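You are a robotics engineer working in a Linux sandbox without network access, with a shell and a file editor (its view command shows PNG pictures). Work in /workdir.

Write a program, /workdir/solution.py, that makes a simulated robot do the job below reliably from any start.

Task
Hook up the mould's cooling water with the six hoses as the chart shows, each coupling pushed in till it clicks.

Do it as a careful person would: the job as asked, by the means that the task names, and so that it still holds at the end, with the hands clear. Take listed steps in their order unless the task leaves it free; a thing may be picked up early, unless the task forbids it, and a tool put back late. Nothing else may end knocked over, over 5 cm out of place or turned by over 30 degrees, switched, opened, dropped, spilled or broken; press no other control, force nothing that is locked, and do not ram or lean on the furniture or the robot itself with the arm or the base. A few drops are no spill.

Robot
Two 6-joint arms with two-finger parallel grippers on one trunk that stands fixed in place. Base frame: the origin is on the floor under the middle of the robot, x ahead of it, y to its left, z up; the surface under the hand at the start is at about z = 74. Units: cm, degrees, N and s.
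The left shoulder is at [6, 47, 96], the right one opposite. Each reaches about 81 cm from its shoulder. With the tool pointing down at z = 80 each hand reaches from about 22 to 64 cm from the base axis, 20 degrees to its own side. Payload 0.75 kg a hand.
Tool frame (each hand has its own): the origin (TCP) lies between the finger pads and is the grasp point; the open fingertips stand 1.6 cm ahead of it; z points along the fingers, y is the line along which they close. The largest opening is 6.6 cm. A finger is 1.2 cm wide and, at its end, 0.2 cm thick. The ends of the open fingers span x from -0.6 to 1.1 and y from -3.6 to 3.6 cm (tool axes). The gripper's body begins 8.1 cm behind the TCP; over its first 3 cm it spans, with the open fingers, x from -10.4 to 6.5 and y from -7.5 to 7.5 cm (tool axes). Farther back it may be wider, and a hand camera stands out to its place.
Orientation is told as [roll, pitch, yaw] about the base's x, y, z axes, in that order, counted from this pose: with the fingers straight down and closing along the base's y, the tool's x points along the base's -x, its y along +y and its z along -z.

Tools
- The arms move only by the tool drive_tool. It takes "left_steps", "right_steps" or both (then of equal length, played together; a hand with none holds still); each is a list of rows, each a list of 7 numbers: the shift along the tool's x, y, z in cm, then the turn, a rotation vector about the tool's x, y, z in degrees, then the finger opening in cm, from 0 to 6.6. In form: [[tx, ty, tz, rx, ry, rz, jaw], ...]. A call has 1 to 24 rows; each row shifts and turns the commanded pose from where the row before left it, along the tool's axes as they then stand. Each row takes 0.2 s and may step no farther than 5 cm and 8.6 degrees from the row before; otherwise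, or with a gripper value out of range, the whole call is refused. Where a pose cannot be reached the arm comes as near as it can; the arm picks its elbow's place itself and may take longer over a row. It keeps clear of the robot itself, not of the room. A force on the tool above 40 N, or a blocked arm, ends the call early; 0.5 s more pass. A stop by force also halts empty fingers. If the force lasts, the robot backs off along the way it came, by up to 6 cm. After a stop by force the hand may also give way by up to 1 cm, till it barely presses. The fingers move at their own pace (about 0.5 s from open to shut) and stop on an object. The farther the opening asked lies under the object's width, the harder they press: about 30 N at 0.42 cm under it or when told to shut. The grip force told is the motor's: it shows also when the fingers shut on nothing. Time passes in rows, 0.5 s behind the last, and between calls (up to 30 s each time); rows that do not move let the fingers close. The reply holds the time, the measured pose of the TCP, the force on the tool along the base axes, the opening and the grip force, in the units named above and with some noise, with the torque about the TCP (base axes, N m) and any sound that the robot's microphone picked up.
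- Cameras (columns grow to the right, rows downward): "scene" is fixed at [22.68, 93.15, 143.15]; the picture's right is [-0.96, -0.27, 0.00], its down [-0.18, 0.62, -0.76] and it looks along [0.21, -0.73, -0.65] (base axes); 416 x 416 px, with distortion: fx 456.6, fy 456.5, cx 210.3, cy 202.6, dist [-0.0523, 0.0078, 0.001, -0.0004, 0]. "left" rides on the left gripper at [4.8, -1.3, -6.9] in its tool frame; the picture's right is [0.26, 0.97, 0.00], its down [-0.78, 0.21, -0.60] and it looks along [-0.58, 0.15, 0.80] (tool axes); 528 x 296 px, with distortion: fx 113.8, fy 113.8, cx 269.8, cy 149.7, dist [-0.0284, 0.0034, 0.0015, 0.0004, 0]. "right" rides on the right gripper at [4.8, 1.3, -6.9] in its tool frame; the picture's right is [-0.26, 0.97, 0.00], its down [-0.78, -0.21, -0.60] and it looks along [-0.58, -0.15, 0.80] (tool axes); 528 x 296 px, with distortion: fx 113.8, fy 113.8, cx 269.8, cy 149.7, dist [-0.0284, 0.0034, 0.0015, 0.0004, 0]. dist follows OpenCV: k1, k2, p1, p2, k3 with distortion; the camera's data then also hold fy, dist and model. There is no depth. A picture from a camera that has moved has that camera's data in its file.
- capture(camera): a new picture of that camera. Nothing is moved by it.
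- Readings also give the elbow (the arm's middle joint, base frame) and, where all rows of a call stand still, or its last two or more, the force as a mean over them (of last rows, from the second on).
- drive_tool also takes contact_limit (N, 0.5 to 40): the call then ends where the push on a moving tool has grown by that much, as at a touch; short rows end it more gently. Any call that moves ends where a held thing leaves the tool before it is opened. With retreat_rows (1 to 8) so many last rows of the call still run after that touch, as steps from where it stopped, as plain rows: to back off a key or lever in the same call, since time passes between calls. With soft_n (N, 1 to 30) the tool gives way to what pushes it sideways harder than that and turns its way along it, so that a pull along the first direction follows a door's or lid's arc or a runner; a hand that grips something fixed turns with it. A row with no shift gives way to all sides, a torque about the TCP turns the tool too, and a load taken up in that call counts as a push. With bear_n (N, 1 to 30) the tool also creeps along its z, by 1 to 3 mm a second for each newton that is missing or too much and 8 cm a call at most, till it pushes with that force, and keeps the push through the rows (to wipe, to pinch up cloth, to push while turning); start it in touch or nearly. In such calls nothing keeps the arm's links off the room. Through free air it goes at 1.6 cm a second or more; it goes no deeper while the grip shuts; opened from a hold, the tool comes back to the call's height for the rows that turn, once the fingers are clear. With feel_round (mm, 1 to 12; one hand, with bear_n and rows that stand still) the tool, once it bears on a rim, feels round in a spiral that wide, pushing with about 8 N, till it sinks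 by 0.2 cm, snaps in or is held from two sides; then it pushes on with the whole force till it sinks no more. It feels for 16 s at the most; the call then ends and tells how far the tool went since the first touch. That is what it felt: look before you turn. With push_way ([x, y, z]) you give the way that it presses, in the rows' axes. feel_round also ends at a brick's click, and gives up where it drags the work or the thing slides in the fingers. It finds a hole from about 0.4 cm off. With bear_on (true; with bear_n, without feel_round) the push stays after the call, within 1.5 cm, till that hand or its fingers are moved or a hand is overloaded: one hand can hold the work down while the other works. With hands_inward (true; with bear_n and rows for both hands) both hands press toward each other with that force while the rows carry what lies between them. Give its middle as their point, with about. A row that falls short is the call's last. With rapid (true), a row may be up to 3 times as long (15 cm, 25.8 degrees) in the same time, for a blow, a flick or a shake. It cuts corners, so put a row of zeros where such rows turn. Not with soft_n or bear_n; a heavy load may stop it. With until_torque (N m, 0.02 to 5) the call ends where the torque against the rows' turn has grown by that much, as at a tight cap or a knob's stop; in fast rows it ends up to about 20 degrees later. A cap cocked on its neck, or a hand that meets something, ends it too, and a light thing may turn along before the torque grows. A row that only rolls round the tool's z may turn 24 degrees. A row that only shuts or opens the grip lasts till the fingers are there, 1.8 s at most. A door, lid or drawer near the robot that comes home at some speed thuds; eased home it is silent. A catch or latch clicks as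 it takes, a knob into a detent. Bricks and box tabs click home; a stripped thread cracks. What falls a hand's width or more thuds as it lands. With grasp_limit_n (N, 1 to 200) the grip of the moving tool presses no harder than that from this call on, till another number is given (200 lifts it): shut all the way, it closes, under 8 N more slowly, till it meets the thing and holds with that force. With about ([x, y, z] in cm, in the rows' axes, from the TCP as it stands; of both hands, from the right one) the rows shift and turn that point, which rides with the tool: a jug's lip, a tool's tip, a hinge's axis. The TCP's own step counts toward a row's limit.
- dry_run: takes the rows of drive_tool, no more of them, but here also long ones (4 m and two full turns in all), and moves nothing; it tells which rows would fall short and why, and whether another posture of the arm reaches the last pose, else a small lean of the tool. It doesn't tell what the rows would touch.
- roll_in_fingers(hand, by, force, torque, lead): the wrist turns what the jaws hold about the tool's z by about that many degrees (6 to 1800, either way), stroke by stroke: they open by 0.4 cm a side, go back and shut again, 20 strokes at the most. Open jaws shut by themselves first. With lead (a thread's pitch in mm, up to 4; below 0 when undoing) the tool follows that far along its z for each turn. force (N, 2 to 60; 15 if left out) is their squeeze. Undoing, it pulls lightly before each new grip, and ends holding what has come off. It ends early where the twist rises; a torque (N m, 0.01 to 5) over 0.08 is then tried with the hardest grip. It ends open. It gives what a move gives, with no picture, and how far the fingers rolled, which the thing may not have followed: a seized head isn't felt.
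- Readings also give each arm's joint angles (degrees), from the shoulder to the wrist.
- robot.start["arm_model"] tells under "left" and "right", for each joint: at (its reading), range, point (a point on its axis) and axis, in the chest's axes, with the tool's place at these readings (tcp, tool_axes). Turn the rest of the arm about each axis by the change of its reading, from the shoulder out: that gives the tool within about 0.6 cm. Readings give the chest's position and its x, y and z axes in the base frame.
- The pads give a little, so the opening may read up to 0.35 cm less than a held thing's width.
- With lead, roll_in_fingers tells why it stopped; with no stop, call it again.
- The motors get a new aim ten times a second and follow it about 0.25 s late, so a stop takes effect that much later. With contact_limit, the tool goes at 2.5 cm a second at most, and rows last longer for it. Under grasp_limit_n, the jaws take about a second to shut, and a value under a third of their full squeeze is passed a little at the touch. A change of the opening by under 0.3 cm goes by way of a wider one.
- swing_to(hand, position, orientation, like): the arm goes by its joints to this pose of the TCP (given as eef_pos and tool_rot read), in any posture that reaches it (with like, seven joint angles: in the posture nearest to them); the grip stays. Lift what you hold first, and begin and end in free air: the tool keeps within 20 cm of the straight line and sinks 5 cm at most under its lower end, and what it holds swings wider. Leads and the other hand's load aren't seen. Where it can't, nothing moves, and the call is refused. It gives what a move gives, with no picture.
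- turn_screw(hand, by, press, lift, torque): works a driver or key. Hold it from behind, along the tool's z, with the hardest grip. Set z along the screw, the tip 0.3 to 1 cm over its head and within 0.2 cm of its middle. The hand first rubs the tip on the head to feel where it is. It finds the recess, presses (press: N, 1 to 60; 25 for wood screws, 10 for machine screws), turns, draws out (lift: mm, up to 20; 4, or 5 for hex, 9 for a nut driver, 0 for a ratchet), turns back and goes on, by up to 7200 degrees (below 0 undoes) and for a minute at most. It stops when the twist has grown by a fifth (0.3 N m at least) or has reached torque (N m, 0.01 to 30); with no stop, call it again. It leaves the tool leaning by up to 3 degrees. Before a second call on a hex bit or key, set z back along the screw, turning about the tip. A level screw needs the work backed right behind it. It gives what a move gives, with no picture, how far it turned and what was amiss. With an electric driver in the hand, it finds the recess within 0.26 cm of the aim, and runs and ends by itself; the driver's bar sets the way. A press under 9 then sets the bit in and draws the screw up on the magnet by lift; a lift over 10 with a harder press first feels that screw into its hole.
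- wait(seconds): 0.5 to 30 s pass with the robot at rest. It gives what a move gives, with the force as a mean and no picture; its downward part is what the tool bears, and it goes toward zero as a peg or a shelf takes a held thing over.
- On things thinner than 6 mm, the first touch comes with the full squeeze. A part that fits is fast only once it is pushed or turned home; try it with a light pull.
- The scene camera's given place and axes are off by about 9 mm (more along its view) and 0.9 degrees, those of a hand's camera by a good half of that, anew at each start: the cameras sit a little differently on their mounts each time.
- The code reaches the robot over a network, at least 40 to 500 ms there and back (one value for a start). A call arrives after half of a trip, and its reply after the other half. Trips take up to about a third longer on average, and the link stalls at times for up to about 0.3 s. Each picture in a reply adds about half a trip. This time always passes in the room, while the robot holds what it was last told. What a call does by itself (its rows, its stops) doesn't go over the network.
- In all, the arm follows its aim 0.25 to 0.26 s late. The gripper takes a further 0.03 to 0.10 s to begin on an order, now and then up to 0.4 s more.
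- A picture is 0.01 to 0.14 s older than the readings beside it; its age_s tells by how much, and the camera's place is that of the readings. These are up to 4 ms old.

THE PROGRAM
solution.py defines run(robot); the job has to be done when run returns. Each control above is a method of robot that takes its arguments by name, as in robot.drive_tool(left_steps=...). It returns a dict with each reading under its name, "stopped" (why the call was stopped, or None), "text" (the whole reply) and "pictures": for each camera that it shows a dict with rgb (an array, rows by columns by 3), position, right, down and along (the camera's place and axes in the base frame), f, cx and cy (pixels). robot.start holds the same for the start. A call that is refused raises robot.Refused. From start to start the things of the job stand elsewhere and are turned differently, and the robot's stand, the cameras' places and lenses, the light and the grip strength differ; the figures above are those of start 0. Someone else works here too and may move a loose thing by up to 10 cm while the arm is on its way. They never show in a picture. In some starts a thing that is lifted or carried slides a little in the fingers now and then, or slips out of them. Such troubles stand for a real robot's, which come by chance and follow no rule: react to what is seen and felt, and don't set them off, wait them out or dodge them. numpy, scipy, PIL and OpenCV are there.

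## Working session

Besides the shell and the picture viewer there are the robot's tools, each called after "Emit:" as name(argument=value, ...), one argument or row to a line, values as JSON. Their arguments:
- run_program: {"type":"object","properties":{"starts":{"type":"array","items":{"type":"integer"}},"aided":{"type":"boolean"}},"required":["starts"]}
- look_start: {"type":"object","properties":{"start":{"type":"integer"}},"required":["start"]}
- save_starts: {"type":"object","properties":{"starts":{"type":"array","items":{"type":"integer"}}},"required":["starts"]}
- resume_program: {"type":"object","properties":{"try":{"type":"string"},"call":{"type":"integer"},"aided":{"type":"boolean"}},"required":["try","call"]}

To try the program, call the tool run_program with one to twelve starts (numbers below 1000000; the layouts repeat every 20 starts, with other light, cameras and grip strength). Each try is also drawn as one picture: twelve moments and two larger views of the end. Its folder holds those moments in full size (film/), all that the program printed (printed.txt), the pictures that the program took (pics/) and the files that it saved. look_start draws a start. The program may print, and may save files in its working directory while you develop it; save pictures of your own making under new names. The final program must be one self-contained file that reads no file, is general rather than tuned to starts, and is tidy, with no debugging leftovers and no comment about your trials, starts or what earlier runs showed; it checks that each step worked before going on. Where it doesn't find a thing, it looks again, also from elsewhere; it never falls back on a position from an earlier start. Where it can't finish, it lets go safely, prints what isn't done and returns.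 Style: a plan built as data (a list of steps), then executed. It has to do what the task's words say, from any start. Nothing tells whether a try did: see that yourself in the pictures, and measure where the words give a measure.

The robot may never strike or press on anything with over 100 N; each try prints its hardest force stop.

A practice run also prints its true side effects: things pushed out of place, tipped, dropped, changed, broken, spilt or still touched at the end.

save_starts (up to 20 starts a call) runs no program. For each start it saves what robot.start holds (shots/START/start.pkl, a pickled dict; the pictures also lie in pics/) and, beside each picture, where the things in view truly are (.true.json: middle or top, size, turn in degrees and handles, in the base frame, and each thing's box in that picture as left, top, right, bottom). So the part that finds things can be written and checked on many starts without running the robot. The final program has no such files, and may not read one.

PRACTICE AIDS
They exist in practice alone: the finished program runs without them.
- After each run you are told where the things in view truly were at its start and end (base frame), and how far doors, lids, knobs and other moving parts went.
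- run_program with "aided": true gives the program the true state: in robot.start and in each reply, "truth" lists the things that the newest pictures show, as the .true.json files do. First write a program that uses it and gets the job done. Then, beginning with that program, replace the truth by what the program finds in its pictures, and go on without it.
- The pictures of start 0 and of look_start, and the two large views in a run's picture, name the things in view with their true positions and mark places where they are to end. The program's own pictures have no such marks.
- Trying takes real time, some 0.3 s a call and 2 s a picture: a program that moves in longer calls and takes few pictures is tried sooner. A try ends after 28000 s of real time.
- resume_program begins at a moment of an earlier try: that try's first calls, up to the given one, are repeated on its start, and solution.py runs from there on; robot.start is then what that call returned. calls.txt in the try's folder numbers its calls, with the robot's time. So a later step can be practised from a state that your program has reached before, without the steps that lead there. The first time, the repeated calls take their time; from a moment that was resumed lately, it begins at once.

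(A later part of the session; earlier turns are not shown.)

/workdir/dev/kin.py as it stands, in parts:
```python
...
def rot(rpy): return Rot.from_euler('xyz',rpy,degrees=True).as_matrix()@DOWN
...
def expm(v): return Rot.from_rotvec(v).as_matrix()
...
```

Emit:
run_program(
  starts=[1,5,7,10,14,16,18,19],
  aided=true,
)

```text
start 1: the program ran to its end; ended at 43 s after 31 calls; force stops 0; side effects: none; picture: runs/004_start1/film.png
truly, at the start (base frame, cm): black hose middle [44.6, 43.2, 74.6]; hose coupling middle [50.5, 50.7, 74.9], turned -60.0 degrees; hose coupling middle [54.1, 44.5, 74.9], turned -60.0 degrees; red hose middle [31.5, 18.7, 74.6]; hose coupling middle [40.1, 24.4, 74.9], turned -77.0 degrees; hose coupling middle [41.7, 17.3, 74.9], turned -77.0 degrees; blue hose middle [33.2, 2.7, 74.6]; hose coupling middle [42.6, 11.0, 74.9], turned -65.0 degrees; hose coupling middle [45.6, 4.5, 74.9], turned -65.0 degrees; blue hose middle [31.6, -2.0, 75.3]; hose coupling middle [42.8, -0.1, 75.0], turned 112.0 degrees; hose coupling middle [43.2, -3.0, 75.1], turned 72.0 degrees; red hose middle [38.7, -18.3, 74.6]; hose coupling middle [49.1, -18.7, 74.9], turned -114.0 degrees; hose coupling middle [46.0, -25.7, 74.9], turned -115.0 degrees; black hose middle [35.8, -37.7, 74.6]
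truly, at the end (base frame, cm): black hose middle [44.6, 43.2, 74.6]; hose coupling middle [50.5, 50.7, 74.9], turned -60.0 degrees; hose coupling middle [54.1, 44.5, 74.9], turned -60.0 degrees; red hose middle [31.5, 18.7, 74.6]; hose coupling middle [40.1, 24.4, 74.9], turned -77.0 degrees; hose coupling middle [41.7, 17.3, 74.9], turned -77.0 degrees; blue hose middle [33.2, 2.7, 74.6]; hose coupling middle [42.6, 11.0, 74.9], turned -65.0 degrees; hose coupling middle [45.6, 4.5, 74.9], turned -65.0 degrees; blue hose middle [31.6, -2.0, 75.3]; hose coupling middle [42.8, -0.1, 75.0], turned 112.0 degrees; hose coupling middle [43.2, -3.0, 75.1], turned 72.0 degrees; red hose middle [38.7, -18.3, 74.6]; hose coupling middle [46.0, -25.7, 74.9], turned -115.0 degrees; black hose middle [35.8, -37.7, 74.6]; hose coupling middle [45.2, -36.2, 74.9], turned -103.0 degrees

start 5: the program ran to its end; ended at 38 s after 31 calls; force stops 0; side effects: none; picture: runs/004_start5/film.png
truly, at the start (base frame, cm): black hose middle [29.3, 29.6, 74.6]; hose coupling middle [37.4, 34.6, 74.9], turned -81.0 degrees; hose coupling middle [38.6, 27.5, 74.9], turned -81.0 degrees; red hose middle [28.3, 17.1, 74.6]; hose coupling middle [38.2, 20.2, 74.9], turned -93.0 degrees; hose coupling middle [37.8, 13.0, 74.9], turned -93.0 degrees; blue hose middle [27.0, -3.8, 74.9]; hose coupling middle [33.3, 6.7, 74.9], turned -47.0 degrees; hose coupling middle [36.8, 3.3, 74.9], turned -38.0 degrees; blue hose middle [31.1, -5.4, 75.3]; hose coupling middle [38.1, -15.1, 75.0], turned -160.0 degrees; hose coupling middle [35.6, -16.3, 74.9], turned -141.0 degrees; red hose middle [23.9, -32.5, 74.6]; hose coupling middle [30.7, -24.7, 74.9], turned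 -61.0 degrees; hose coupling middle [34.1, -31.0, 74.9], turned -61.0 degrees; black hose middle [35.0, -38.7, 74.6]
truly, at the end (base frame, cm): black hose middle [29.3, 29.6, 74.6]; hose coupling middle [37.4, 34.6, 74.9], turned -81.0 degrees; hose coupling middle [38.6, 27.5, 74.9], turned -81.0 degrees; red hose middle [28.3, 17.1, 74.6]; hose coupling middle [38.2, 20.2, 74.9], turned -93.0 degrees; hose coupling middle [37.8, 13.0, 74.9], turned -93.0 degrees; blue hose middle [27.0, -3.8, 74.9]; hose coupling middle [33.3, 6.7, 74.9], turned -47.0 degrees; hose coupling middle [36.8, 3.3, 74.9], turned -38.0 degrees; blue hose middle [31.1, -5.4, 75.3]; hose coupling middle [38.1, -15.1, 75.0], turned -160.0 degrees; hose coupling middle [35.6, -16.3, 74.9], turned -141.0 degrees; red hose middle [23.9, -32.5, 74.6]; hose coupling middle [30.7, -24.7, 74.9], turned -61.0 degrees; hose coupling middle [34.1, -31.0, 74.9], turned -61.0 degrees; black hose middle [35.0, -38.7, 74.6]

start 7: the program ran to its end; ended at 35 s after 31 calls; force stops 0; side effects: none; picture: runs/004_start7/film.png
truly, at the start (base frame, cm): black hose middle [52.2, 34.9, 74.6]; hose coupling middle [59.6, 41.0, 74.9], turned -73.0 degrees; hose coupling middle [61.7, 34.2, 74.9], turned -72.0 degrees; red hose middle [37.1, 14.5, 74.6]; hose coupling middle [47.3, 16.0, 74.9], turned -102.0 degrees; hose coupling middle [45.8, 9.0, 74.9], turned -102.0 degrees; blue hose middle [32.1, -0.5, 74.6]; hose coupling middle [44.6, -0.2, 74.9], turned -106.0 degrees; hose coupling middle [42.6, -7.2, 74.9], turned -106.0 degrees; blue hose middle [34.4, -18.7, 74.6]; hose coupling middle [46.4, -15.3, 74.9], turned -91.0 degrees; hose coupling middle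 [46.3, -22.5, 74.9], turned -91.0 degrees; red hose middle [27.8, -30.1, 74.6]; hose coupling middle [36.2, -24.2, 74.9], turned -76.0 degrees; hose coupling middle [38.0, -31.2, 74.9], turned -76.0 degrees; black hose middle [34.7, -44.1, 74.6]
truly, at the end (base frame, cm): black hose middle [52.2, 34.9, 74.6]; hose coupling middle [59.6, 41.0, 74.9], turned -73.0 degrees; hose coupling middle [61.7, 34.2, 74.9], turned -72.0 degrees; red hose middle [37.1, 14.5, 74.6]; hose coupling middle [47.3, 16.0, 74.9], turned -102.0 degrees; hose coupling middle [45.8, 9.0, 74.9], turned -102.0 degrees; blue hose middle [32.1, -0.5, 74.6]; hose coupling middle [44.6, -0.2, 74.9], turned -106.0 degrees; hose coupling middle [42.6, -7.2, 74.9], turned -106.0 degrees; blue hose middle [34.4, -18.7, 74.6]; hose coupling middle [46.4, -15.3, 74.9], turned -91.0 degrees; hose coupling middle [46.3, -22.5, 74.9], turned -91.0 degrees; red hose middle [27.8, -30.1, 74.6]; hose coupling middle [36.2, -24.2, 74.9], turned -76.0 degrees; hose coupling middle [38.0, -31.2, 74.9], turned -76.0 degrees; black hose middle [34.7, -44.1, 74.6]

start 10: the program ran to its end; ended at 38 s after 31 calls; force stops 0; side effects: none; picture: runs/004_start10/film.png
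truly, at the start (base frame, cm): black hose middle [49.2, 34.7, 74.6]; hose coupling middle [58.7, 33.6, 74.9], turned -119.0 degrees; hose coupling middle [55.2, 27.3, 74.9], turned -119.0 degrees; red hose middle [38.9, 3.4, 74.6]; hose coupling middle [47.3, 9.4, 74.9], turned -76.0 degrees; hose coupling middle [49.1, 2.4, 74.9], turned -75.0 degrees; blue hose middle [38.0, -11.0, 74.6]; hose coupling middle [48.6, -4.5, 74.9], turned -75.0 degrees; hose coupling middle [50.4, -11.5, 74.9], turned -75.0 degrees; blue hose middle [33.1, -22.5, 74.6]; hose coupling middle [45.3, -20.1, 74.9], turned -96.0 degrees; hose coupling middle [44.6, -27.3, 74.9], turned -96.0 degrees; red hose middle [33.6, -41.6, 74.6]; hose coupling middle [40.8, -34.3, 74.9], turned -65.0 degrees; hose coupling middle [43.8, -40.8, 74.9], turned -65.0 degrees; black hose middle [34.6, -51.3, 74.6]
truly, at the end (base frame, cm): black hose middle [49.2, 34.7, 74.6]; hose coupling middle [58.7, 33.6, 74.9], turned -119.0 degrees; hose coupling middle [55.2, 27.3, 74.9], turned -119.0 degrees; red hose middle [38.9, 3.4, 74.6]; hose coupling middle [47.3, 9.4, 74.9], turned -76.0 degrees; hose coupling middle [49.1, 2.4, 74.9], turned -75.0 degrees; blue hose middle [38.0, -11.0, 74.6]; hose coupling middle [48.6, -4.5, 74.9], turned -75.0 degrees; hose coupling middle [50.4, -11.5, 74.9], turned -75.0 degrees; blue hose middle [33.1, -22.5, 74.6]; hose coupling middle [45.3, -20.1, 74.9], turned -96.0 degrees; hose coupling middle [44.6, -27.3, 74.9], turned -96.0 degrees; red hose middle [33.6, -41.6, 74.6]; hose coupling middle [40.8, -34.3, 74.9], turned -65.0 degrees; hose coupling middle [43.8, -40.8, 74.9], turned -65.0 degrees; black hose middle [34.6, -51.3, 74.6]

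start 14: the program ran to its end; ended at 43 s after 31 calls; force stops 0; side effects: none; picture: runs/004_start14/film.png
truly, at the start (base frame, cm): black hose middle [47.7, 36.3, 74.6]; hose coupling middle [55.8, 41.4, 74.9], turned -80.0 degrees; hose coupling middle [57.1, 34.3, 74.9], turned -80.0 degrees; red hose middle [36.1, 15.9, 74.6]; hose coupling middle [45.1, 20.8, 74.9], turned -82.0 degrees; hose coupling middle [46.1, 13.7, 74.9], turned -82.0 degrees; blue hose middle [52.0, -2.1, 79.3]; hose coupling middle [52.7, 10.6, 75.2], turned -12.0 degrees; hose coupling middle [61.2, 6.5, 82.6], turned -32.0 degrees; blue hose middle [38.1, 4.8, 74.6]; hose coupling middle [50.5, 4.5, 74.9], turned -109.0 degrees; hose coupling middle [48.3, -2.7, 74.9], turned -110.0 degrees; red hose middle [33.0, -23.6, 74.6]; hose coupling middle [43.2, -25.1, 74.9], turned -119.0 degrees; hose coupling middle [39.7, -31.4, 74.9], turned -119.0 degrees; black hose middle [38.1, -42.0, 74.6]
truly, at the end (base frame, cm): black hose middle [47.7, 36.3, 74.6]; hose coupling middle [55.8, 41.4, 74.9], turned -80.0 degrees; hose coupling middle [57.1, 34.3, 74.9], turned -80.0 degrees; red hose middle [36.1, 15.9, 74.6]; hose coupling middle [45.1, 20.8, 74.9], turned -82.0 degrees; hose coupling middle [46.1, 13.7, 74.9], turned -82.0 degrees; blue hose middle [52.0, -2.1, 79.3]; hose coupling middle [52.7, 10.6, 75.2], turned -12.0 degrees; hose coupling middle [61.2, 6.5, 82.6], turned -32.0 degrees; blue hose middle [38.1, 4.8, 74.6]; hose coupling middle [50.5, 4.5, 74.9], turned -109.0 degrees; hose coupling middle [48.3, -2.7, 74.9], turned -110.0 degrees; red hose middle [33.0, -23.6, 74.6]; hose coupling middle [43.2, -25.1, 74.9], turned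 -119.0 degrees; hose coupling middle [39.7, -31.4, 74.9], turned -119.0 degrees; black hose middle [38.1, -42.0, 74.6]

start 16: the program ran to its end; ended at 41 s after 31 calls; force stops 0; side effects: none; picture: runs/004_start16/film.png
truly, at the start (base frame, cm): black hose middle [52.6, 35.6, 74.6]; hose coupling middle [62.1, 34.2, 74.9], turned -120.0 degrees; hose coupling middle [58.4, 28.0, 74.9], turned -120.0 degrees; red hose middle [33.1, 4.8, 74.6]; hose coupling middle [42.2, 9.0, 74.9], turned -85.0 degrees; hose coupling middle [42.9, 3.8, 74.9], turned -75.0 degrees; blue hose middle [32.3, -15.1, 75.2]; hose coupling middle [43.5, -12.3, 75.2], turned 117.0 degrees; hose coupling middle [43.7, -15.2, 75.0], turned 77.0 degrees; blue hose middle [41.6, -20.8, 74.6]; hose coupling middle [53.7, -17.6, 74.9], turned -92.0 degrees; hose coupling middle [53.4, -24.8, 74.9], turned -92.0 degrees; red hose middle [31.7, -30.5, 74.6]; hose coupling middle [41.8, -28.6, 74.9], turned -100.0 degrees; hose coupling middle [40.6, -35.7, 74.9], turned -100.0 degrees; black hose middle [35.7, -51.5, 74.6]
truly, at the end (base frame, cm): black hose middle [52.6, 35.6, 74.6]; hose coupling middle [62.1, 34.2, 74.9], turned -120.0 degrees; hose coupling middle [58.4, 28.0, 74.9], turned -120.0 degrees; red hose middle [33.1, 4.8, 74.6]; hose coupling middle [42.2, 9.0, 74.9], turned -85.0 degrees; hose coupling middle [42.9, 3.8, 74.9], turned -75.0 degrees; blue hose middle [32.3, -15.1, 75.2]; hose coupling middle [43.5, -12.3, 75.2], turned 117.0 degrees; hose coupling middle [43.7, -15.2, 75.0], turned 77.0 degrees; blue hose middle [41.6, -20.8, 74.6]; hose coupling middle [53.7, -17.6, 74.9], turned -92.0 degrees; hose coupling middle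 [53.4, -24.8, 74.9], turned -92.0 degrees; red hose middle [31.7, -30.5, 74.6]; hose coupling middle [41.8, -28.6, 74.9], turned -100.0 degrees; hose coupling middle [40.6, -35.7, 74.9], turned -100.0 degrees; black hose middle [35.7, -51.5, 74.6]

start 18: the program ran to its end; ended at 42 s after 31 calls; force stops 0; side effects: none; picture: runs/004_start18/film.png
truly, at the start (base frame, cm): black hose middle [52.2, 50.5, 74.6]; hose coupling middle [61.6, 48.7, 74.9], turned -123.0 degrees; hose coupling middle [57.7, 42.6, 74.9], turned -123.0 degrees; red hose middle [32.9, 28.6, 74.6]; hose coupling middle [42.5, 32.4, 74.9], turned -89.0 degrees; hose coupling middle [42.6, 25.2, 74.9], turned -89.0 degrees; blue hose middle [31.1, 14.1, 74.6]; hose coupling middle [43.5, 15.0, 74.9], turned -103.0 degrees; hose coupling middle [41.9, 7.9, 74.9], turned -103.0 degrees; blue hose middle [33.8, 2.2, 74.6]; hose coupling middle [46.2, 1.6, 74.9], turned -110.0 degrees; hose coupling middle [43.8, -5.2, 74.9], turned -110.0 degrees; red hose middle [39.8, -13.5, 74.6]; hose coupling middle [50.1, -13.5, 74.9], turned -111.0 degrees; hose coupling middle [47.6, -20.2, 74.9], turned -111.0 degrees; black hose middle [30.3, -26.4, 74.6]
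truly, at the end (base frame, cm): black hose middle [52.2, 50.5, 74.6]; hose coupling middle [61.6, 48.7, 74.9], turned -123.0 degrees; hose coupling middle [57.7, 42.6, 74.9], turned -123.0 degrees; red hose middle [32.9, 28.6, 74.6]; hose coupling middle [42.5, 32.4, 74.9], turned -89.0 degrees; hose coupling middle [42.6, 25.2, 74.9], turned -89.0 degrees; blue hose middle [31.1, 14.1, 74.6]; hose coupling middle [43.5, 15.0, 74.9], turned -103.0 degrees; hose coupling middle [41.9, 7.9, 74.9], turned -103.0 degrees; blue hose middle [33.8, 2.2, 74.6]; hose coupling middle [46.2, 1.6, 74.9], turned -110.0 degrees; hose coupling middle [43.8, -5.2, 74.9], turned -110.0 degrees; red hose middle [39.8, -13.5, 74.6]; hose coupling middle [50.1, -13.5, 74.9], turned -111.0 degrees; hose coupling middle [47.6, -20.2, 74.9], turned -111.0 degrees; black hose middle [30.3, -26.4, 74.6]

start 19: the program ran to its end; ended at 35 s after 31 calls; force stops 0; side effects: none; picture: runs/004_start19/film.png
truly, at the start (base frame, cm): black hose middle [42.8, 31.9, 74.6]; hose coupling middle [52.3, 33.3, 74.9], turned -104.0 degrees; hose coupling middle [50.6, 26.3, 74.9], turned -104.0 degrees; red hose middle [30.9, 2.5, 74.6]; hose coupling middle [40.6, 6.1, 74.9], turned -90.0 degrees; hose coupling middle [40.6, -1.1, 74.9], turned -90.0 degrees; blue hose middle [34.5, -10.6, 74.6]; hose coupling middle [46.6, -7.6, 74.9], turned -93.0 degrees; hose coupling middle [46.3, -14.8, 74.9], turned -93.0 degrees; blue hose middle [33.2, -19.7, 77.1]; hose coupling middle [44.7, -18.5, 75.0], turned 111.0 degrees; hose coupling middle [44.9, -20.3, 75.4], turned 18.0 degrees; red hose middle [24.5, -25.5, 74.6]; hose coupling middle [34.1, -21.6,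 74.9], turned -89.0 degrees; hose coupling middle [34.3, -29.1, 74.9], turned -90.0 degrees; black hose middle [32.5, -47.7, 74.6]
truly, at the end (base frame, cm): black hose middle [42.8, 31.9, 74.6]; hose coupling middle [52.3, 33.3, 74.9], turned -104.0 degrees; hose coupling middle [50.6, 26.3, 74.9], turned -104.0 degrees; red hose middle [30.9, 2.5, 74.6]; hose coupling middle [40.6, 6.1, 74.9], turned -90.0 degrees; hose coupling middle [40.6, -1.1, 74.9], turned -90.0 degrees; blue hose middle [34.5, -10.6, 74.6]; hose coupling middle [46.6, -7.6, 74.9], turned -93.0 degrees; hose coupling middle [46.3, -14.8, 74.9], turned -93.0 degrees; blue hose middle [33.2, -19.7, 77.1]; hose coupling middle [44.7, -18.5, 75.0], turned 111.0 degrees; hose coupling middle [44.9, -20.3, 75.4], turned 18.0 degrees; red hose middle [24.5, -25.5, 74.6]; hose coupling middle [34.1, -21.6, 74.9], turned -89.0 degrees; hose coupling middle [34.3, -29.1, 74.9], turned -90.0 degrees; black hose middle [32.5, -47.7, 74.6]
```

```bash
cd /workdir; cat > dev/sheet.py <<'EOF'
import cv2,numpy as np
def sheet(ims,cols,path='v/all.png',scale=1):
    ims=[cv2.resize(np.ascontiguousarray(i),None,fx=scale,fy=scale,interpolation=cv2.INTER_CUBIC) for i in ims]
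    h=max(i.shape[0] for i in ims);w=max(i.shape[1] for i in ims)
    rows=-(-len(ims)//cols);g=np.zeros((rows*h,cols*w,3),np.uint8)
    for k,i in enumerate(ims):
        if i.ndim==2:i=i[...,None]
        g[k//cols*h:k//cols*h+i.shape[0],k%cols*w:k%cols*w+i.shape[1]]=np.clip(i,0,255)
    cv2.imwrite(path,g[...,::-1])
EOF
python3 -c "
import pickle,sys;sys.path.insert(0,'dev')
from sheet import *
ims=[]
for st in (14,19):
    s,L=pickle.load(open(f'runs/004_start{st}/log.pkl','rb'))
    ims+=[l[2]['rgb'][::-1,::-1] for l in (L[:6] if st==14 else L[7:13])]
sheet(ims,3)
"
```

```text
(no output)
```

View /workdir/v/all.png

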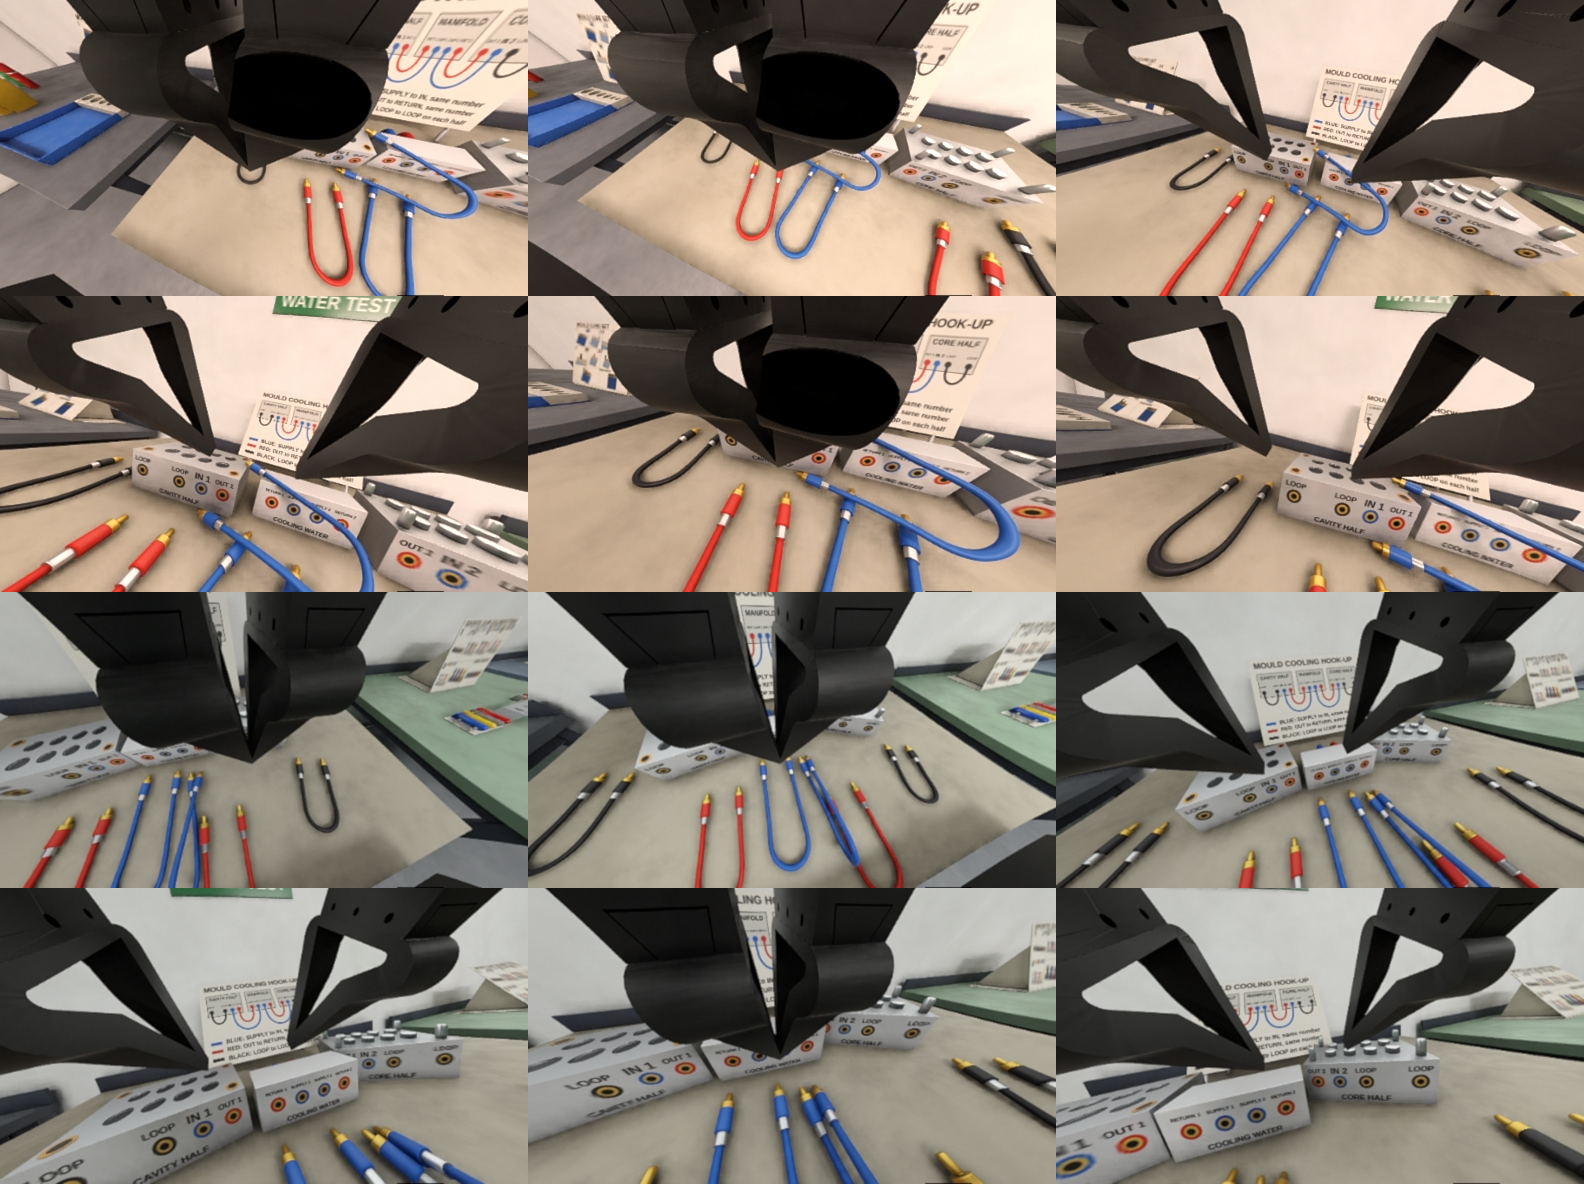

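```bash
cd /workdir; cat > dev/vis0.py <<'EOF'
import numpy as np, cv2
from scipy.optimize import least_squares
from scipy.special import ndtr
from kin import *
class View:
    def __init__(s,pic):
        s.rgb=pic['rgb'].astype(np.float32)/255
        s.p=np.array(pic['position'],float)
        s.R=Rot.from_matrix(np.array([pic['right'],pic['down'],pic['along']]).T).as_matrix()
        s.f=np.array([pic['f'],pic.get('fy',pic['f'])]);s.c=np.array([pic['cx'],pic['cy']]);s.k=np.array(pic['dist'])
    def bend(s,n):
        k1,k2,p1,p2,k3=s.k;x,y=n[...,0],n[...,1];r=np.minimum(x*x+y*y,12);g=1+r*(k1+r*(k2+r*k3))
        return np.stack([x*g+2*p1*x*y+p2*(r+2*x*x),y*g+p1*(r+2*y*y)+2*p2*x*y],-1)
    def pix(s,P):
        Q=(np.asarray(P)-s.p)@s.R
        return s.bend(Q[...,:2]/np.maximum(Q[...,2:],1e-2))*s.f+s.c
    def ray(s,uv):
        d=(np.asarray(uv,float)-s.c)/s.f;n=d.copy()
        for i in range(6): n=n+d-s.bend(n)
        r=np.concatenate([n,np.ones_like(n[...,:1])],-1)@s.R.T
        return r/np.linalg.norm(r,axis=-1,keepdims=True)
    def sample(s,P):
        uv=np.clip(s.pix(P),-9,9999).astype(np.float32)
        return cv2.remap(s.rgb,uv[...,0],uv[...,1],cv2.INTER_LINEAR)
RADII=np.array([.42,.8,1.15])
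RING={'red':(.68,.14,.12),'blue':(.1,.27,.62),'black':(.1,.1,.1)}
MIX=np.array([[.33,.33,.33],[.9,-.9,0],[.45,.45,-.9]],np.float32)
def tmpl(col,r):
    n=int(r*1.3+1);y,x=np.mgrid[-n:n+1,-n:n+1];d=np.hypot(x,y)
    t=np.zeros(d.shape+(3,))+.6
    for rad,c in zip(RADII[::-1],[RING[col],(.7,.55,.25),(.08,.08,.08)]):
        a=ndtr((rad/RADII[2]*r-d)/1.1)[...,None];t=t*(1-a)+a*c
    return t.astype(np.float32)@MIX.T
def find_ports(v,thr=.7):
    out=[];F=130
    u,w=np.meshgrid(np.arange(-260,261)/F,np.arange(-25,200)/F)
    for yaw in(-.25,0,.25):
        n=np.array([np.cos(yaw),np.sin(yaw),0]);rt=np.array([n[1],-n[0],0])
        D=n+u[...,None]*rt+w[...,None]*[0,0,-1.]
        im=v.sample(v.p+10*D)@MIX.T
        for r in 4.2*1.17**np.arange(11):
            for col in RING:
                t=tmpl(col,r);h=len(t)//2
                m=cv2.matchTemplate(im,t,cv2.TM_CCOEFF_NORMED)
                for y,x in zip(*np.nonzero((m>thr)&(m==cv2.dilate(m,np.ones((5,5)))))):
                    if im[y:y+2*h+1,x:x+2*h+1,2].std()<.02: continue
                    out.append((m[y,x],col,v.p+D[y+h,x+h]*F*RADII[2]/r,n))
    out.sort(key=lambda o:-o[0]);keep=[]
    for o in out:
        d=o[2]-v.p;d/=np.linalg.norm(d)
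        if all(np.linalg.norm(np.cross(k[2]-v.p,d))>1.0 for k in keep): keep.append(o)
    return keep
def fit_ellipse(v,P,n):
    rt=np.array([n[1],-n[0],0]);up=np.array([0,0,1.])
    c=v.pix(P);A=np.stack([v.pix(P+.5*rt)-v.pix(P-.5*rt),v.pix(P+.5*up)-v.pix(P-.5*up)],1)
    h=int(np.abs(A).sum(1).max()*1.5+2)
    y,x=np.mgrid[-h:h+1,-h:h+1];uv=np.stack([x,y],-1).reshape(-1,2)+np.round(c).astype(int)
    uv=uv[(uv>=0).all(1)&(uv<[528,296]).all(1)]
    d=v.ray(uv);X=v.p+d*(((P-v.p)@n)/(d@n))[:,None]-P;X=np.stack([X@rt,X@up],1)
    k=np.hypot(*X.T)<1.5;X=X[k];I=v.rgb[uv[k,1],uv[k,0]]
    if len(I)<30: return None
    Ai=np.linalg.inv(A)
    def res(x,full=False):
        Y=(X-x[:2])@np.array([[1+x[2],x[4]],[x[4],1+x[3]]]);r=np.hypot(*Y.T)+1e-6
        g=np.linalg.norm((Y/r[:,None])@Ai,axis=1)+1e-6
        B=np.c_[ndtr((np.array([x[6],x[7],1.15])-r[:,None])/(g[:,None]*x[5])),np.ones(len(r))]
        C=np.linalg.lstsq(B,I,rcond=None)[0]
        if full: return np.cumsum(C[::-1],0)[::-1]
        return np.r_[(B@C-I).ravel(),(x[6:8]-RADII[:2])*.5]
    o=least_squares(res,[0,0,0,0,0,.8,*RADII[:2]],max_nfev=25);x=o.x
    return dict(uv=v.pix(P+x[0]*rt+x[1]*up),x=x,rms=np.sqrt(np.mean(o.fun**2)),C=res(x,True),A=A@np.linalg.inv([[1+x[2],x[4]],[x[4],1+x[3]]]))
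EOF
cat > dev/an2.py <<'EOF'
import pickle,sys,glob,time
sys.path.insert(0,'dev')
from vis0 import *
from sheet import *
ims=[];res={}
for st in (1,5,7,10,14,16,18,19):
    s,L=pickle.load(open(f'runs/004_start{st}/log.pkl','rb'))
    for i,l in enumerate(L):
        v=View(l[2]);t0=time.time();P=find_ports(v);t1=time.time()-t0
        im=cv2.resize(l[2]['rgb'],None,fx=2,fy=2)
        res[st,i]=[]
        for sc,col,p,n in P:
            e=fit_ellipse(v,p,n)
            if e is None: continue
            res[st,i].append((sc,col,p,n,e))
            cv2.circle(im,tuple((e['uv']*2+.5).round().astype(int)),5,{'red':(255,0,255),'blue':(0,255,255),'black':(0,255,0)}[col],-1 if sc>.8 else 1)
        if (st+i)%14==3 or (st+i)%28==12: ims.append(im[::-1,::-1][150:])
print(t1)
pickle.dump(res,open('dev/ports.pkl','wb'))
sheet(ims,3,scale=.6)
X=np.array([r[4]['x'][5:] for k in res.values() for r in k if r[0]>.85 and abs(np.linalg.det(r[4]['A']))>60])
print(len(X),np.median(X,0),X.std(0))
for col in RING: print(col,np.median([r[4]['C']/r[4]['C'][3]*.6 for k in res.values() for r in k if r[0]>.85 and r[1]==col and abs(np.linalg.det(r[4]['A']))>60],0).round(2).tolist())
EOF
time python3 dev/an2.py
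```

```text
1.572981357574463
32 [0.80389855 0.44359219 0.79208199] [0.12927005 0.02063343 0.02257836]
red [[0.09, 0.09, 0.06], [0.59, 0.47, 0.27], [0.48, 0.16, 0.1], [0.6, 0.6, 0.6]]
blue [[0.12, 0.09, 0.04], [0.55, 0.47, 0.33], [0.17, 0.26, 0.41], [0.6, 0.6, 0.6]]
black [[0.13, 0.1, 0.06], [0.56, 0.47, 0.28], [0.23, 0.2, 0.15], [0.6, 0.6, 0.6]]
real	3m16.273s
user	3m10.984s
sys	0m9.736s
```

View /workdir/v/all.png

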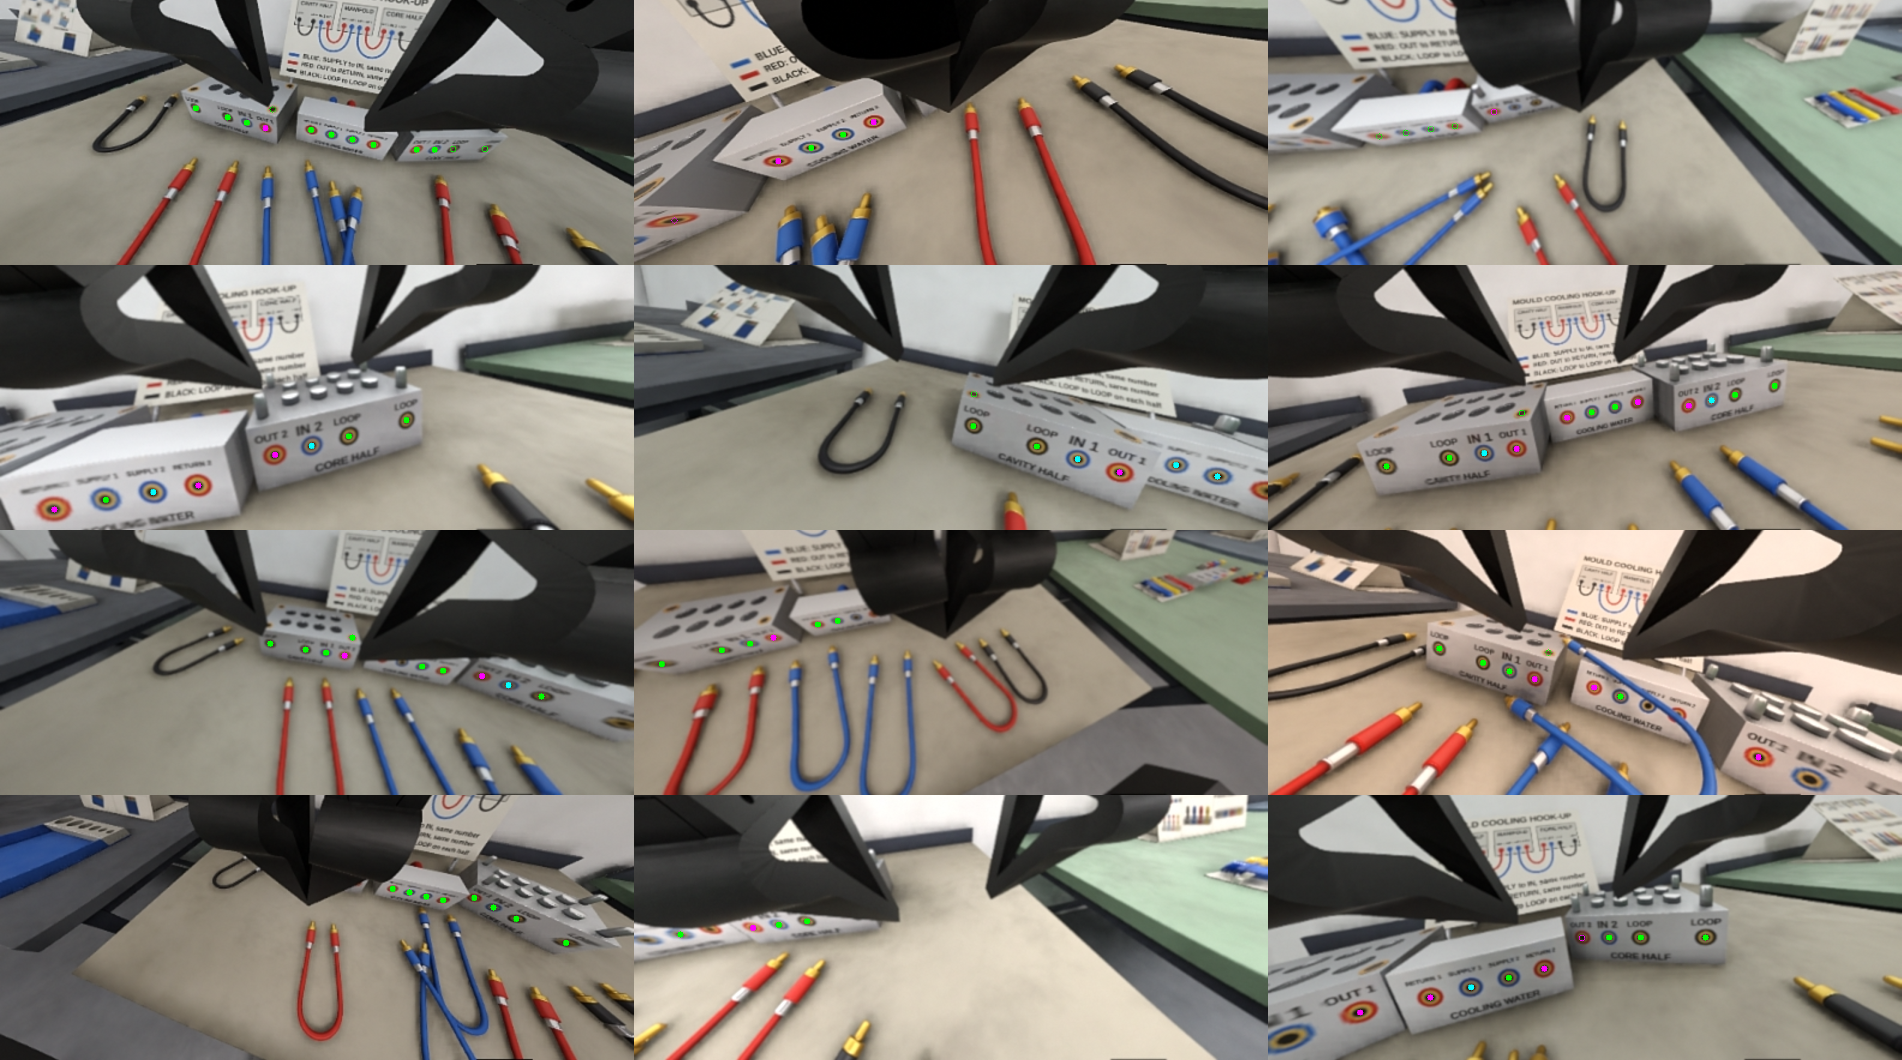

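```bash
cd /workdir; cat > dev/an3.py <<'EOF'
import pickle,sys,glob,time,copy
sys.path.insert(0,'dev')
from vis0 import *
from scipy import ndimage as ni
np.set_printoptions(precision=2,suppress=True,linewidth=200)
res=pickle.load(open('dev/ports.pkl','rb'))
def colour(C):
    c=C[2]/C[3]*.6
    return 'r' if c[0]-c[1]>.14 else 'b' if c[2]-c[0]>.04 else 'k'
D={}
gaps={}
for st in (1,5,7,10,14,16,18,19):
    s,L=pickle.load(open(f'runs/004_start{st}/log.pkl','rb'))
    for i,l in enumerate(L):
        v=View(l[2]);o=[]
        for sc,col,p,n,e in res[st,i]:
            x=e['x'];k=np.sqrt(abs((1+x[2])*(1+x[3])-x[4]**2))
            P=v.p+v.ray(e['uv'])*np.linalg.norm(p-v.p)*k
            if sc>.78 and e['rms']<.05: o.append((colour(e['C']),P,e['uv']))
        o.sort(key=lambda a:-np.arctan2(*(a[1]-v.p)[1::-1]))
        D[st,i]=o
        w=''.join(a[0] for a in o)
        if st in(7,19) and i in(2,3,5,9,10,12): print(st,i,w,np.array([a[1] for a in o]).round(1).tolist())
        for pat in('kkbr','rbbr','rbkk'):
            j=w.find(pat)
            if j>=0:
                P=np.array([a[1] for a in o[j:j+4]]);r=v.ray(np.array([a[2] for a in o[j:j+4]]))
                if np.linalg.norm(P.mean(0)-v.p)>26:continue
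                c=P.mean(0);d=np.linalg.svd(P-c)[2][0]
                t=[np.linalg.lstsq(np.c_[d,-q],v.p-c,rcond=None)[0][0] for q in r]
                gaps.setdefault(pat,[]).append(np.r_[np.abs(np.diff(t)),c[2]])
for p,g in gaps.items(): print(p,len(g),np.median(g,0))
pickle.dump(D,open('dev/ports2.pkl','wb'))
EOF
python3 dev/an3.py | cut -c1-250 | tail -9
```

```text
19 2 kkbrkrbbrbkk [[49.6, 15.3, 80.5], [51.7, 7.9, 79.6], [52.4, 3.7, 79.5], [52.0, 0.0, 80.4], [65.7, -3.3, 74.4], [52.8, -6.8, 78.9], [53.4, -11.0, 78.2], [53.2, -14.8, 78.2], [53.6, -19.1, 77.6], [54.2, -25.3, 79.2], [52.2, -28.2, 79.4], [49.0, -3
19 3 kkbrrbbr [[50.5, 14.7, 79.8], [51.9, 7.0, 79.6], [52.8, 2.8, 79.4], [53.5, -1.1, 79.4], [53.7, -7.9, 78.7], [53.8, -11.9, 78.5], [53.9, -16.0, 78.2], [53.9, -19.8, 78.2]]
19 5 kkbrr [[50.4, 15.6, 79.3], [51.5, 8.6, 79.2], [55.6, 0.5, 76.5], [56.8, -4.4, 76.1], [53.4, -6.8, 78.0]]
19 9 kkbrkrbrbkk [[48.4, 14.8, 80.2], [50.3, 7.6, 79.5], [50.8, 3.2, 79.8], [51.7, -0.7, 79.6], [64.0, 0.1, 74.7], [51.3, -7.3, 79.4], [50.4, -14.6, 80.3], [53.5, -20.8, 76.8], [53.1, -27.1, 79.9], [50.9, -30.1, 80.4], [47.2, -35.2, 81.1]]
19 10 kbrrbbrbkk [[50.2, 7.3, 79.1], [51.1, 3.0, 78.9], [51.7, -0.9, 79.0], [51.6, -7.5, 78.7], [51.6, -11.4, 78.7], [51.6, -15.4, 78.6], [51.8, -19.5, 78.4], [53.2, -26.9, 79.3], [51.0, -29.5, 79.7], [47.8, -34.9, 80.0]]
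19 12 rrbbrrbkk [[51.7, -2.1, 79.2], [51.3, -8.7, 79.1], [51.3, -12.7, 79.1], [51.2, -16.6, 79.0], [51.4, -20.5, 78.8], [55.1, -26.0, 79.1], [54.3, -29.8, 78.5], [52.0, -33.5, 78.8], [48.4, -39.7, 79.2]]
rbbr 12 [ 4.01  4.    4.02 78.86]
kkbr 14 [ 7.82  4.36  3.94 78.89]
rbkk 11 [ 4.06  4.34  7.78 78.79]
```

```bash
cd /workdir; cat > dev/an4.py <<'EOF'
import pickle,sys,glob,time,copy,itertools
sys.path.insert(0,'dev')
from vis0 import *
from scipy import ndimage as ni
np.set_printoptions(precision=2,suppress=True,linewidth=200)
D=pickle.load(open('dev/ports2.pkl','rb'))
PAT=[('kkbr',np.array([0,7.8,12.2,16.2])),('rbbr',np.array([0,4,8,12.])),('rbkk',np.array([0,4,8.4,16.2]))]
def assoc(v,o):
    out={}
    for b,(cols,off) in enumerate(PAT):
        best=None
        for m in(4,3):
            for sl in itertools.combinations(range(4),m):
                for ids in itertools.combinations(range(len(o)),m):
                    if any(o[i][0]!=cols[k] for i,k in zip(ids,sl)): continue
                    P=np.array([o[i][1] for i in ids]);t=off[list(sl)]
                    if abs(np.linalg.norm(P[0]-P[-1])/(t[-1]-t[0])-1)>.35: continue
                    A=[];y=[]
                    for p,tt in zip(P,t):
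                        r=(p-v.p);L=np.linalg.norm(r);r/=L;W=(np.eye(3)-np.outer(r,r))/(.004*L)+np.outer(r,r)/(.05*L)
                        A.append(np.c_[W,W*tt]);y.append(W@p)
                    A=np.vstack(A);y=np.hstack(y);x=np.linalg.lstsq(A,y,rcond=None)[0]
                    c=((A@x-y)**2).sum()+((np.linalg.norm(x[3:])-1)/.05)**2
                    if c<15 and(best is None or c<best[0]): best=(c,ids,sl,x)
            if best: break
        if best: out[b]=best
    return out
ALL={}
for st in (1,5,7,10,14,16,18,19):
    s,L=pickle.load(open(f'runs/004_start{st}/log.pkl','rb'))
    T={tuple(t['centre']):t for l in L for t in l[3] if t['name']=='hose coupling'}
    T=[t for t in T.values() if t['tilt']==90 and t['centre'][2]<75]
    C=np.array([t['centre'] for t in T]);a=np.radians([t['yaw']+90 for t in T]);U=np.c_[np.cos(a),np.sin(a),0*a]
    V=[View(l[2]) for l in L];obs=[];B=[[],[],[]];blobs=[]
    for i,v in enumerate(V):
        ob=[]
        for b,(c,ids,sl,x) in assoc(v,D[st,i]).items():
            B[b].append([x[0],x[1],np.arctan2(x[3],-x[4])]);ob+=[(b,k,D[st,i][j][2]) for j,k in zip(ids,sl)]
        obs.append(ob)
        I=v.rgb;g=(I[...,:2].min(2)-I[...,2])/(I[...,0]+.08);lab,n=ni.label(g>.33)
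        blobs.append(np.array([c[::-1] for c,ar in zip(ni.center_of_mass(lab>0,lab,range(1,n+1)),np.bincount(lab.ravel())[1:]) if 8<ar<300 and 12<c[1]<516 and c[0]>12]+[[9999,9999]]))
    def cam(i,x):
        w=copy.copy(V[i]);w.p=V[i].p+x[:3];w.R=expm(np.radians(x[3:]))@V[i].R;return w
    def ports(g):
        offs=[np.cumsum([0,g[10],g[11],g[12]]),np.arange(4)*g[13],np.cumsum([0,g[12],g[11],g[10]])]
        return np.array([[[g[3*b]+t*np.sin(g[3*b+2]),g[3*b+1]-t*np.cos(g[3*b+2]),g[9]+(g[15] if b==1 else 0)] for t in offs[b]] for b in range(3)])
    x=np.r_[np.ravel([np.median(b,0) for b in B]),78.8,7.8,4.4,4,4,1.8,0,np.zeros(12+6*len(V))]
    def cx(x,i): return x[16+6*(i>=7):22+6*(i>=7)]+x[28+6*i:34+6*i]
    cb=[[] for v in V]
    def res(x):
        P=ports(x);Q=C+U*x[14];r=[x[16:28]/np.tile([1,1,1,4,4,4],2),x[28:]/np.tile([.7,.7,.7,2,2,2],len(V))]
        for i in range(len(V)):
            w=cam(i,cx(x,i))
            if obs[i]: r.append((w.pix([P[b,k] for b,k,_ in obs[i]])-[o[2] for o in obs[i]]).ravel()/.25)
            if cb[i]: r.append((w.pix(Q[[j for j,_ in cb[i]]])-[o[1] for o in cb[i]]).ravel()/.7)
        return np.hstack(r)
    for gate in(0,12,6,3):
        for i in range(len(V)):
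            w=cam(i,cx(x,i));uv=w.pix(C+U*x[14]);d=np.linalg.norm(uv[:,None]-blobs[i],axis=2)
            cb[i]=[(j,blobs[i][d[j].argmin()]) for j in range(len(C)) if d[j].min()<gate]
            if gate<=6 and gate and D[st,i]:
                q=np.array([o[2] for o in D[st,i]]);d=np.linalg.norm(w.pix(ports(x).reshape(-1,3))[:,None]-q,axis=2)
                obs[i]=[(j//4,j%4,q[d[j].argmin()]) for j in range(12) if d[j].min()<gate]
        o=least_squares(res,x,loss='soft_l1',f_scale=2,max_nfev=12,x_scale='jac');x=o.x
    print('start',st,'rms',np.sqrt(np.mean(o.fun**2)).round(2),x[9:16],'yaw',np.degrees(x[2:9:3]),ports(x)[:,[0,3],:2].ravel().round(1))
    rec=[]
    for i,l in enumerate(L):
        side=l[0];R=rot(l[1][side+'_tool_rot']);p=np.array(l[1][side+'_eef_pos']);c=cx(x,i);w=cam(i,c)
        tcp=w.p+w.R@V[i].R.T@(p-V[i].p)
        rec.append((side,l[1][side+'_joint angles'],p,R,V[i].p,V[i].R,w.p,w.R,len(obs[i]),len(cb[i])))
        if st in(7,19) and len(obs[i])+len(cb[i])>7: print('   ',side,i%7,len(obs[i]),len(cb[i]),'cam',c[:3],'tcp',tcp-p,'rotW',c[3:],'rotT',R.T@c[3:])
    ALL[st]=(x,ports(x),rec,obs,cb,C+U*x[14])
pickle.dump(ALL,open('dev/ba.pkl','wb'))
EOF
time python3 dev/an4.py
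```

```text
start 1 rms 0.68 [78.23  8.14  4.54  4.15  4.16  1.13 -0.05] yaw [-1.01  0.11 15.71] [ 50.1  31.9  49.8  15.   52.2   6.1  52.2  -6.4  53.4 -14.9  58.  -31.1]
start 5 rms 0.27 [78.37  8.08  4.54  4.17  4.36  1.42 -0.75] yaw [-6.12 -3.29  2.46] [ 50.1  27.3  48.3  10.6  49.2   0.9  48.4 -12.2  49.4 -19.7  50.2 -36.4]
start 7 rms 0.46 [78.2   8.2   4.59  4.21  4.2   1.89  0.03] yaw [-5.53 -0.05 -2.05] [ 55.2  20.1  53.5   3.2  57.9  -3.7  57.9 -16.4  53.9 -22.6  53.3 -39.6]
    left 0 7 5 cam [-0.15  0.11 -0.22] tcp [-0.14  0.48 -0.15] rotW [ 2.32 -0.23  1.09] rotT [-2.3  -0.22 -1.13]
    left 1 9 5 cam [ 0.07  0.18 -0.86] tcp [ 0.22  0.49 -0.69] rotW [ 1.65 -1.58  1.3 ] rotT [-1.65 -1.58 -1.29]
    left 2 12 6 cam [ 0.35  0.1  -0.34] tcp [ 0.43  0.29 -0.15] rotW [ 0.74 -1.36  1.03] rotT [-1.1  -1.38 -0.6 ]
    left 3 9 2 cam [ 0.35 -0.11 -0.26] tcp [ 0.39 -0.07  0.01] rotW [ 0.1  -1.85  0.28] rotT [-0.25 -1.85 -0.12]
    left 4 6 3 cam [-0.01  0.03 -0.53] tcp [ 0.11  0.21 -0.31] rotW [ 1.32 -1.5   0.59] rotT [-1.45 -1.49 -0.14]
    right 0 5 6 cam [ 0.01 -0.44 -0.16] tcp [ 0.02 -0.34 -0.17] rotW [-1.61  0.43  3.6 ] rotT [ 1.64  0.46 -3.58]
    right 1 6 5 cam [-0.04 -0.41 -0.3 ] tcp [ 0.07 -0.37 -0.23] rotW [-1.95 -0.36  3.32] rotT [ 1.96 -0.34 -3.32]
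    right 2 12 8 cam [-0.21 -0.56 -0.54] tcp [-0.07 -0.42 -0.33] rotW [-3.06 -1.24  2.84] rotT [ 1.55 -1.21 -3.89]
    right 3 12 3 cam [-0.06 -0.55 -0.52] tcp [ 0.02 -0.33 -0.24] rotW [-3.7  -1.47  2.12] rotT [ 1.09 -1.45 -4.13]
    right 4 9 6 cam [-0.35 -0.53 -0.61] tcp [-0.16 -0.39 -0.39] rotW [-2.86 -1.36  3.23] rotT [ 1.65 -1.39 -3.97]
    right 5 10 2 cam [-0.08 -0.44 -0.49] tcp [ 0.   -0.2  -0.22] rotW [-3.71 -1.4   2.41] rotT [ 0.99 -1.43 -4.3 ]
start 10 rms 0.58 [78.24  8.16  4.56  4.18  4.16  1.3  -0.  ] yaw [  4.57   0.16 -14.78] [ 54.3  16.4  55.6  -0.5  57.2  -8.8  57.2 -21.2  57.9 -29.3  53.6 -45.7]
start 14 rms 1.25 [78.87  8.11  4.53  4.14  4.    1.43 -0.56] yaw [ 3.67 -2.32 -9.76] [ 53.   25.8  54.1   9.1  57.5  -0.9  57.  -12.9  53.4 -20.5  50.6 -37. ]
start 16 rms 0.44 [78.98  7.75  4.33  3.96  3.93  1.79  0.03] yaw [  8.55  -0.45 -26.28] [ 53.6  17.7  55.9   1.9  56.7  -6.9  56.6 -18.7  59.7 -27.2  52.6 -41.5]
start 18 rms 0.67 [79.    8.21  4.59  4.21  4.21  2.75  0.08] yaw [-9.5  -1.48 -6.14] [ 56.9  34.7  54.1  18.   58.4  10.2  58.   -2.4  56.5 -10.1  54.7 -27. ]
start 19 rms 0.63 [78.44  8.1   4.54  4.17  4.11  0.99  0.01] yaw [ 10.37  -0.39 -24.81] [ 49.3  14.9  52.3  -1.7  51.8  -8.6  51.8 -20.9  56.2 -26.7  49.2 -42. ]
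    left 1 7 5 cam [-0.69  0.7   0.06] tcp [-0.76  0.03 -0.07] rotW [-4.8   0.67 -0.96] rotT [4.8  0.68 0.94]
    left 2 11 6 cam [-1.01  0.69  0.54] tcp [-1.13  0.22  0.24] rotW [-3.68  1.87 -1.4 ] rotT [ 3.92  1.89 -0.29]
    left 3 8 2 cam [-1.52  0.77  0.15] tcp [-1.55  0.49 -0.2 ] rotW [-2.72  2.02 -1.43] rotT [ 2.91  2.05 -0.95]
    right 0 4 4 cam [-0.84 -0.22 -0.11] tcp [-0.83 -0.43 -0.06] rotW [-1.76 -0.06  0.13] rotT [ 1.76 -0.07 -0.13]
    right 1 5 4 cam [-0.46 -0.51 -0.46] tcp [-0.46 -0.68 -0.42] rotW [-1.3  -0.03 -0.15] rotT [ 1.3  -0.03  0.14]
    right 2 10 5 cam [-0.28 -0.56 -0.1 ] tcp [-0.3  -0.71 -0.07] rotW [-1.15 -0.   -0.54] rotT [ 1.27 -0.01 -0.01]
    right 3 10 0 cam [-0.24 -0.59  0.28] tcp [-0.26 -0.7   0.28] rotW [-0.83  0.15 -0.64] rotT [ 1.04  0.15 -0.15]
real	0m26.856s
user	0m46.942s
sys	0m0.072s
```

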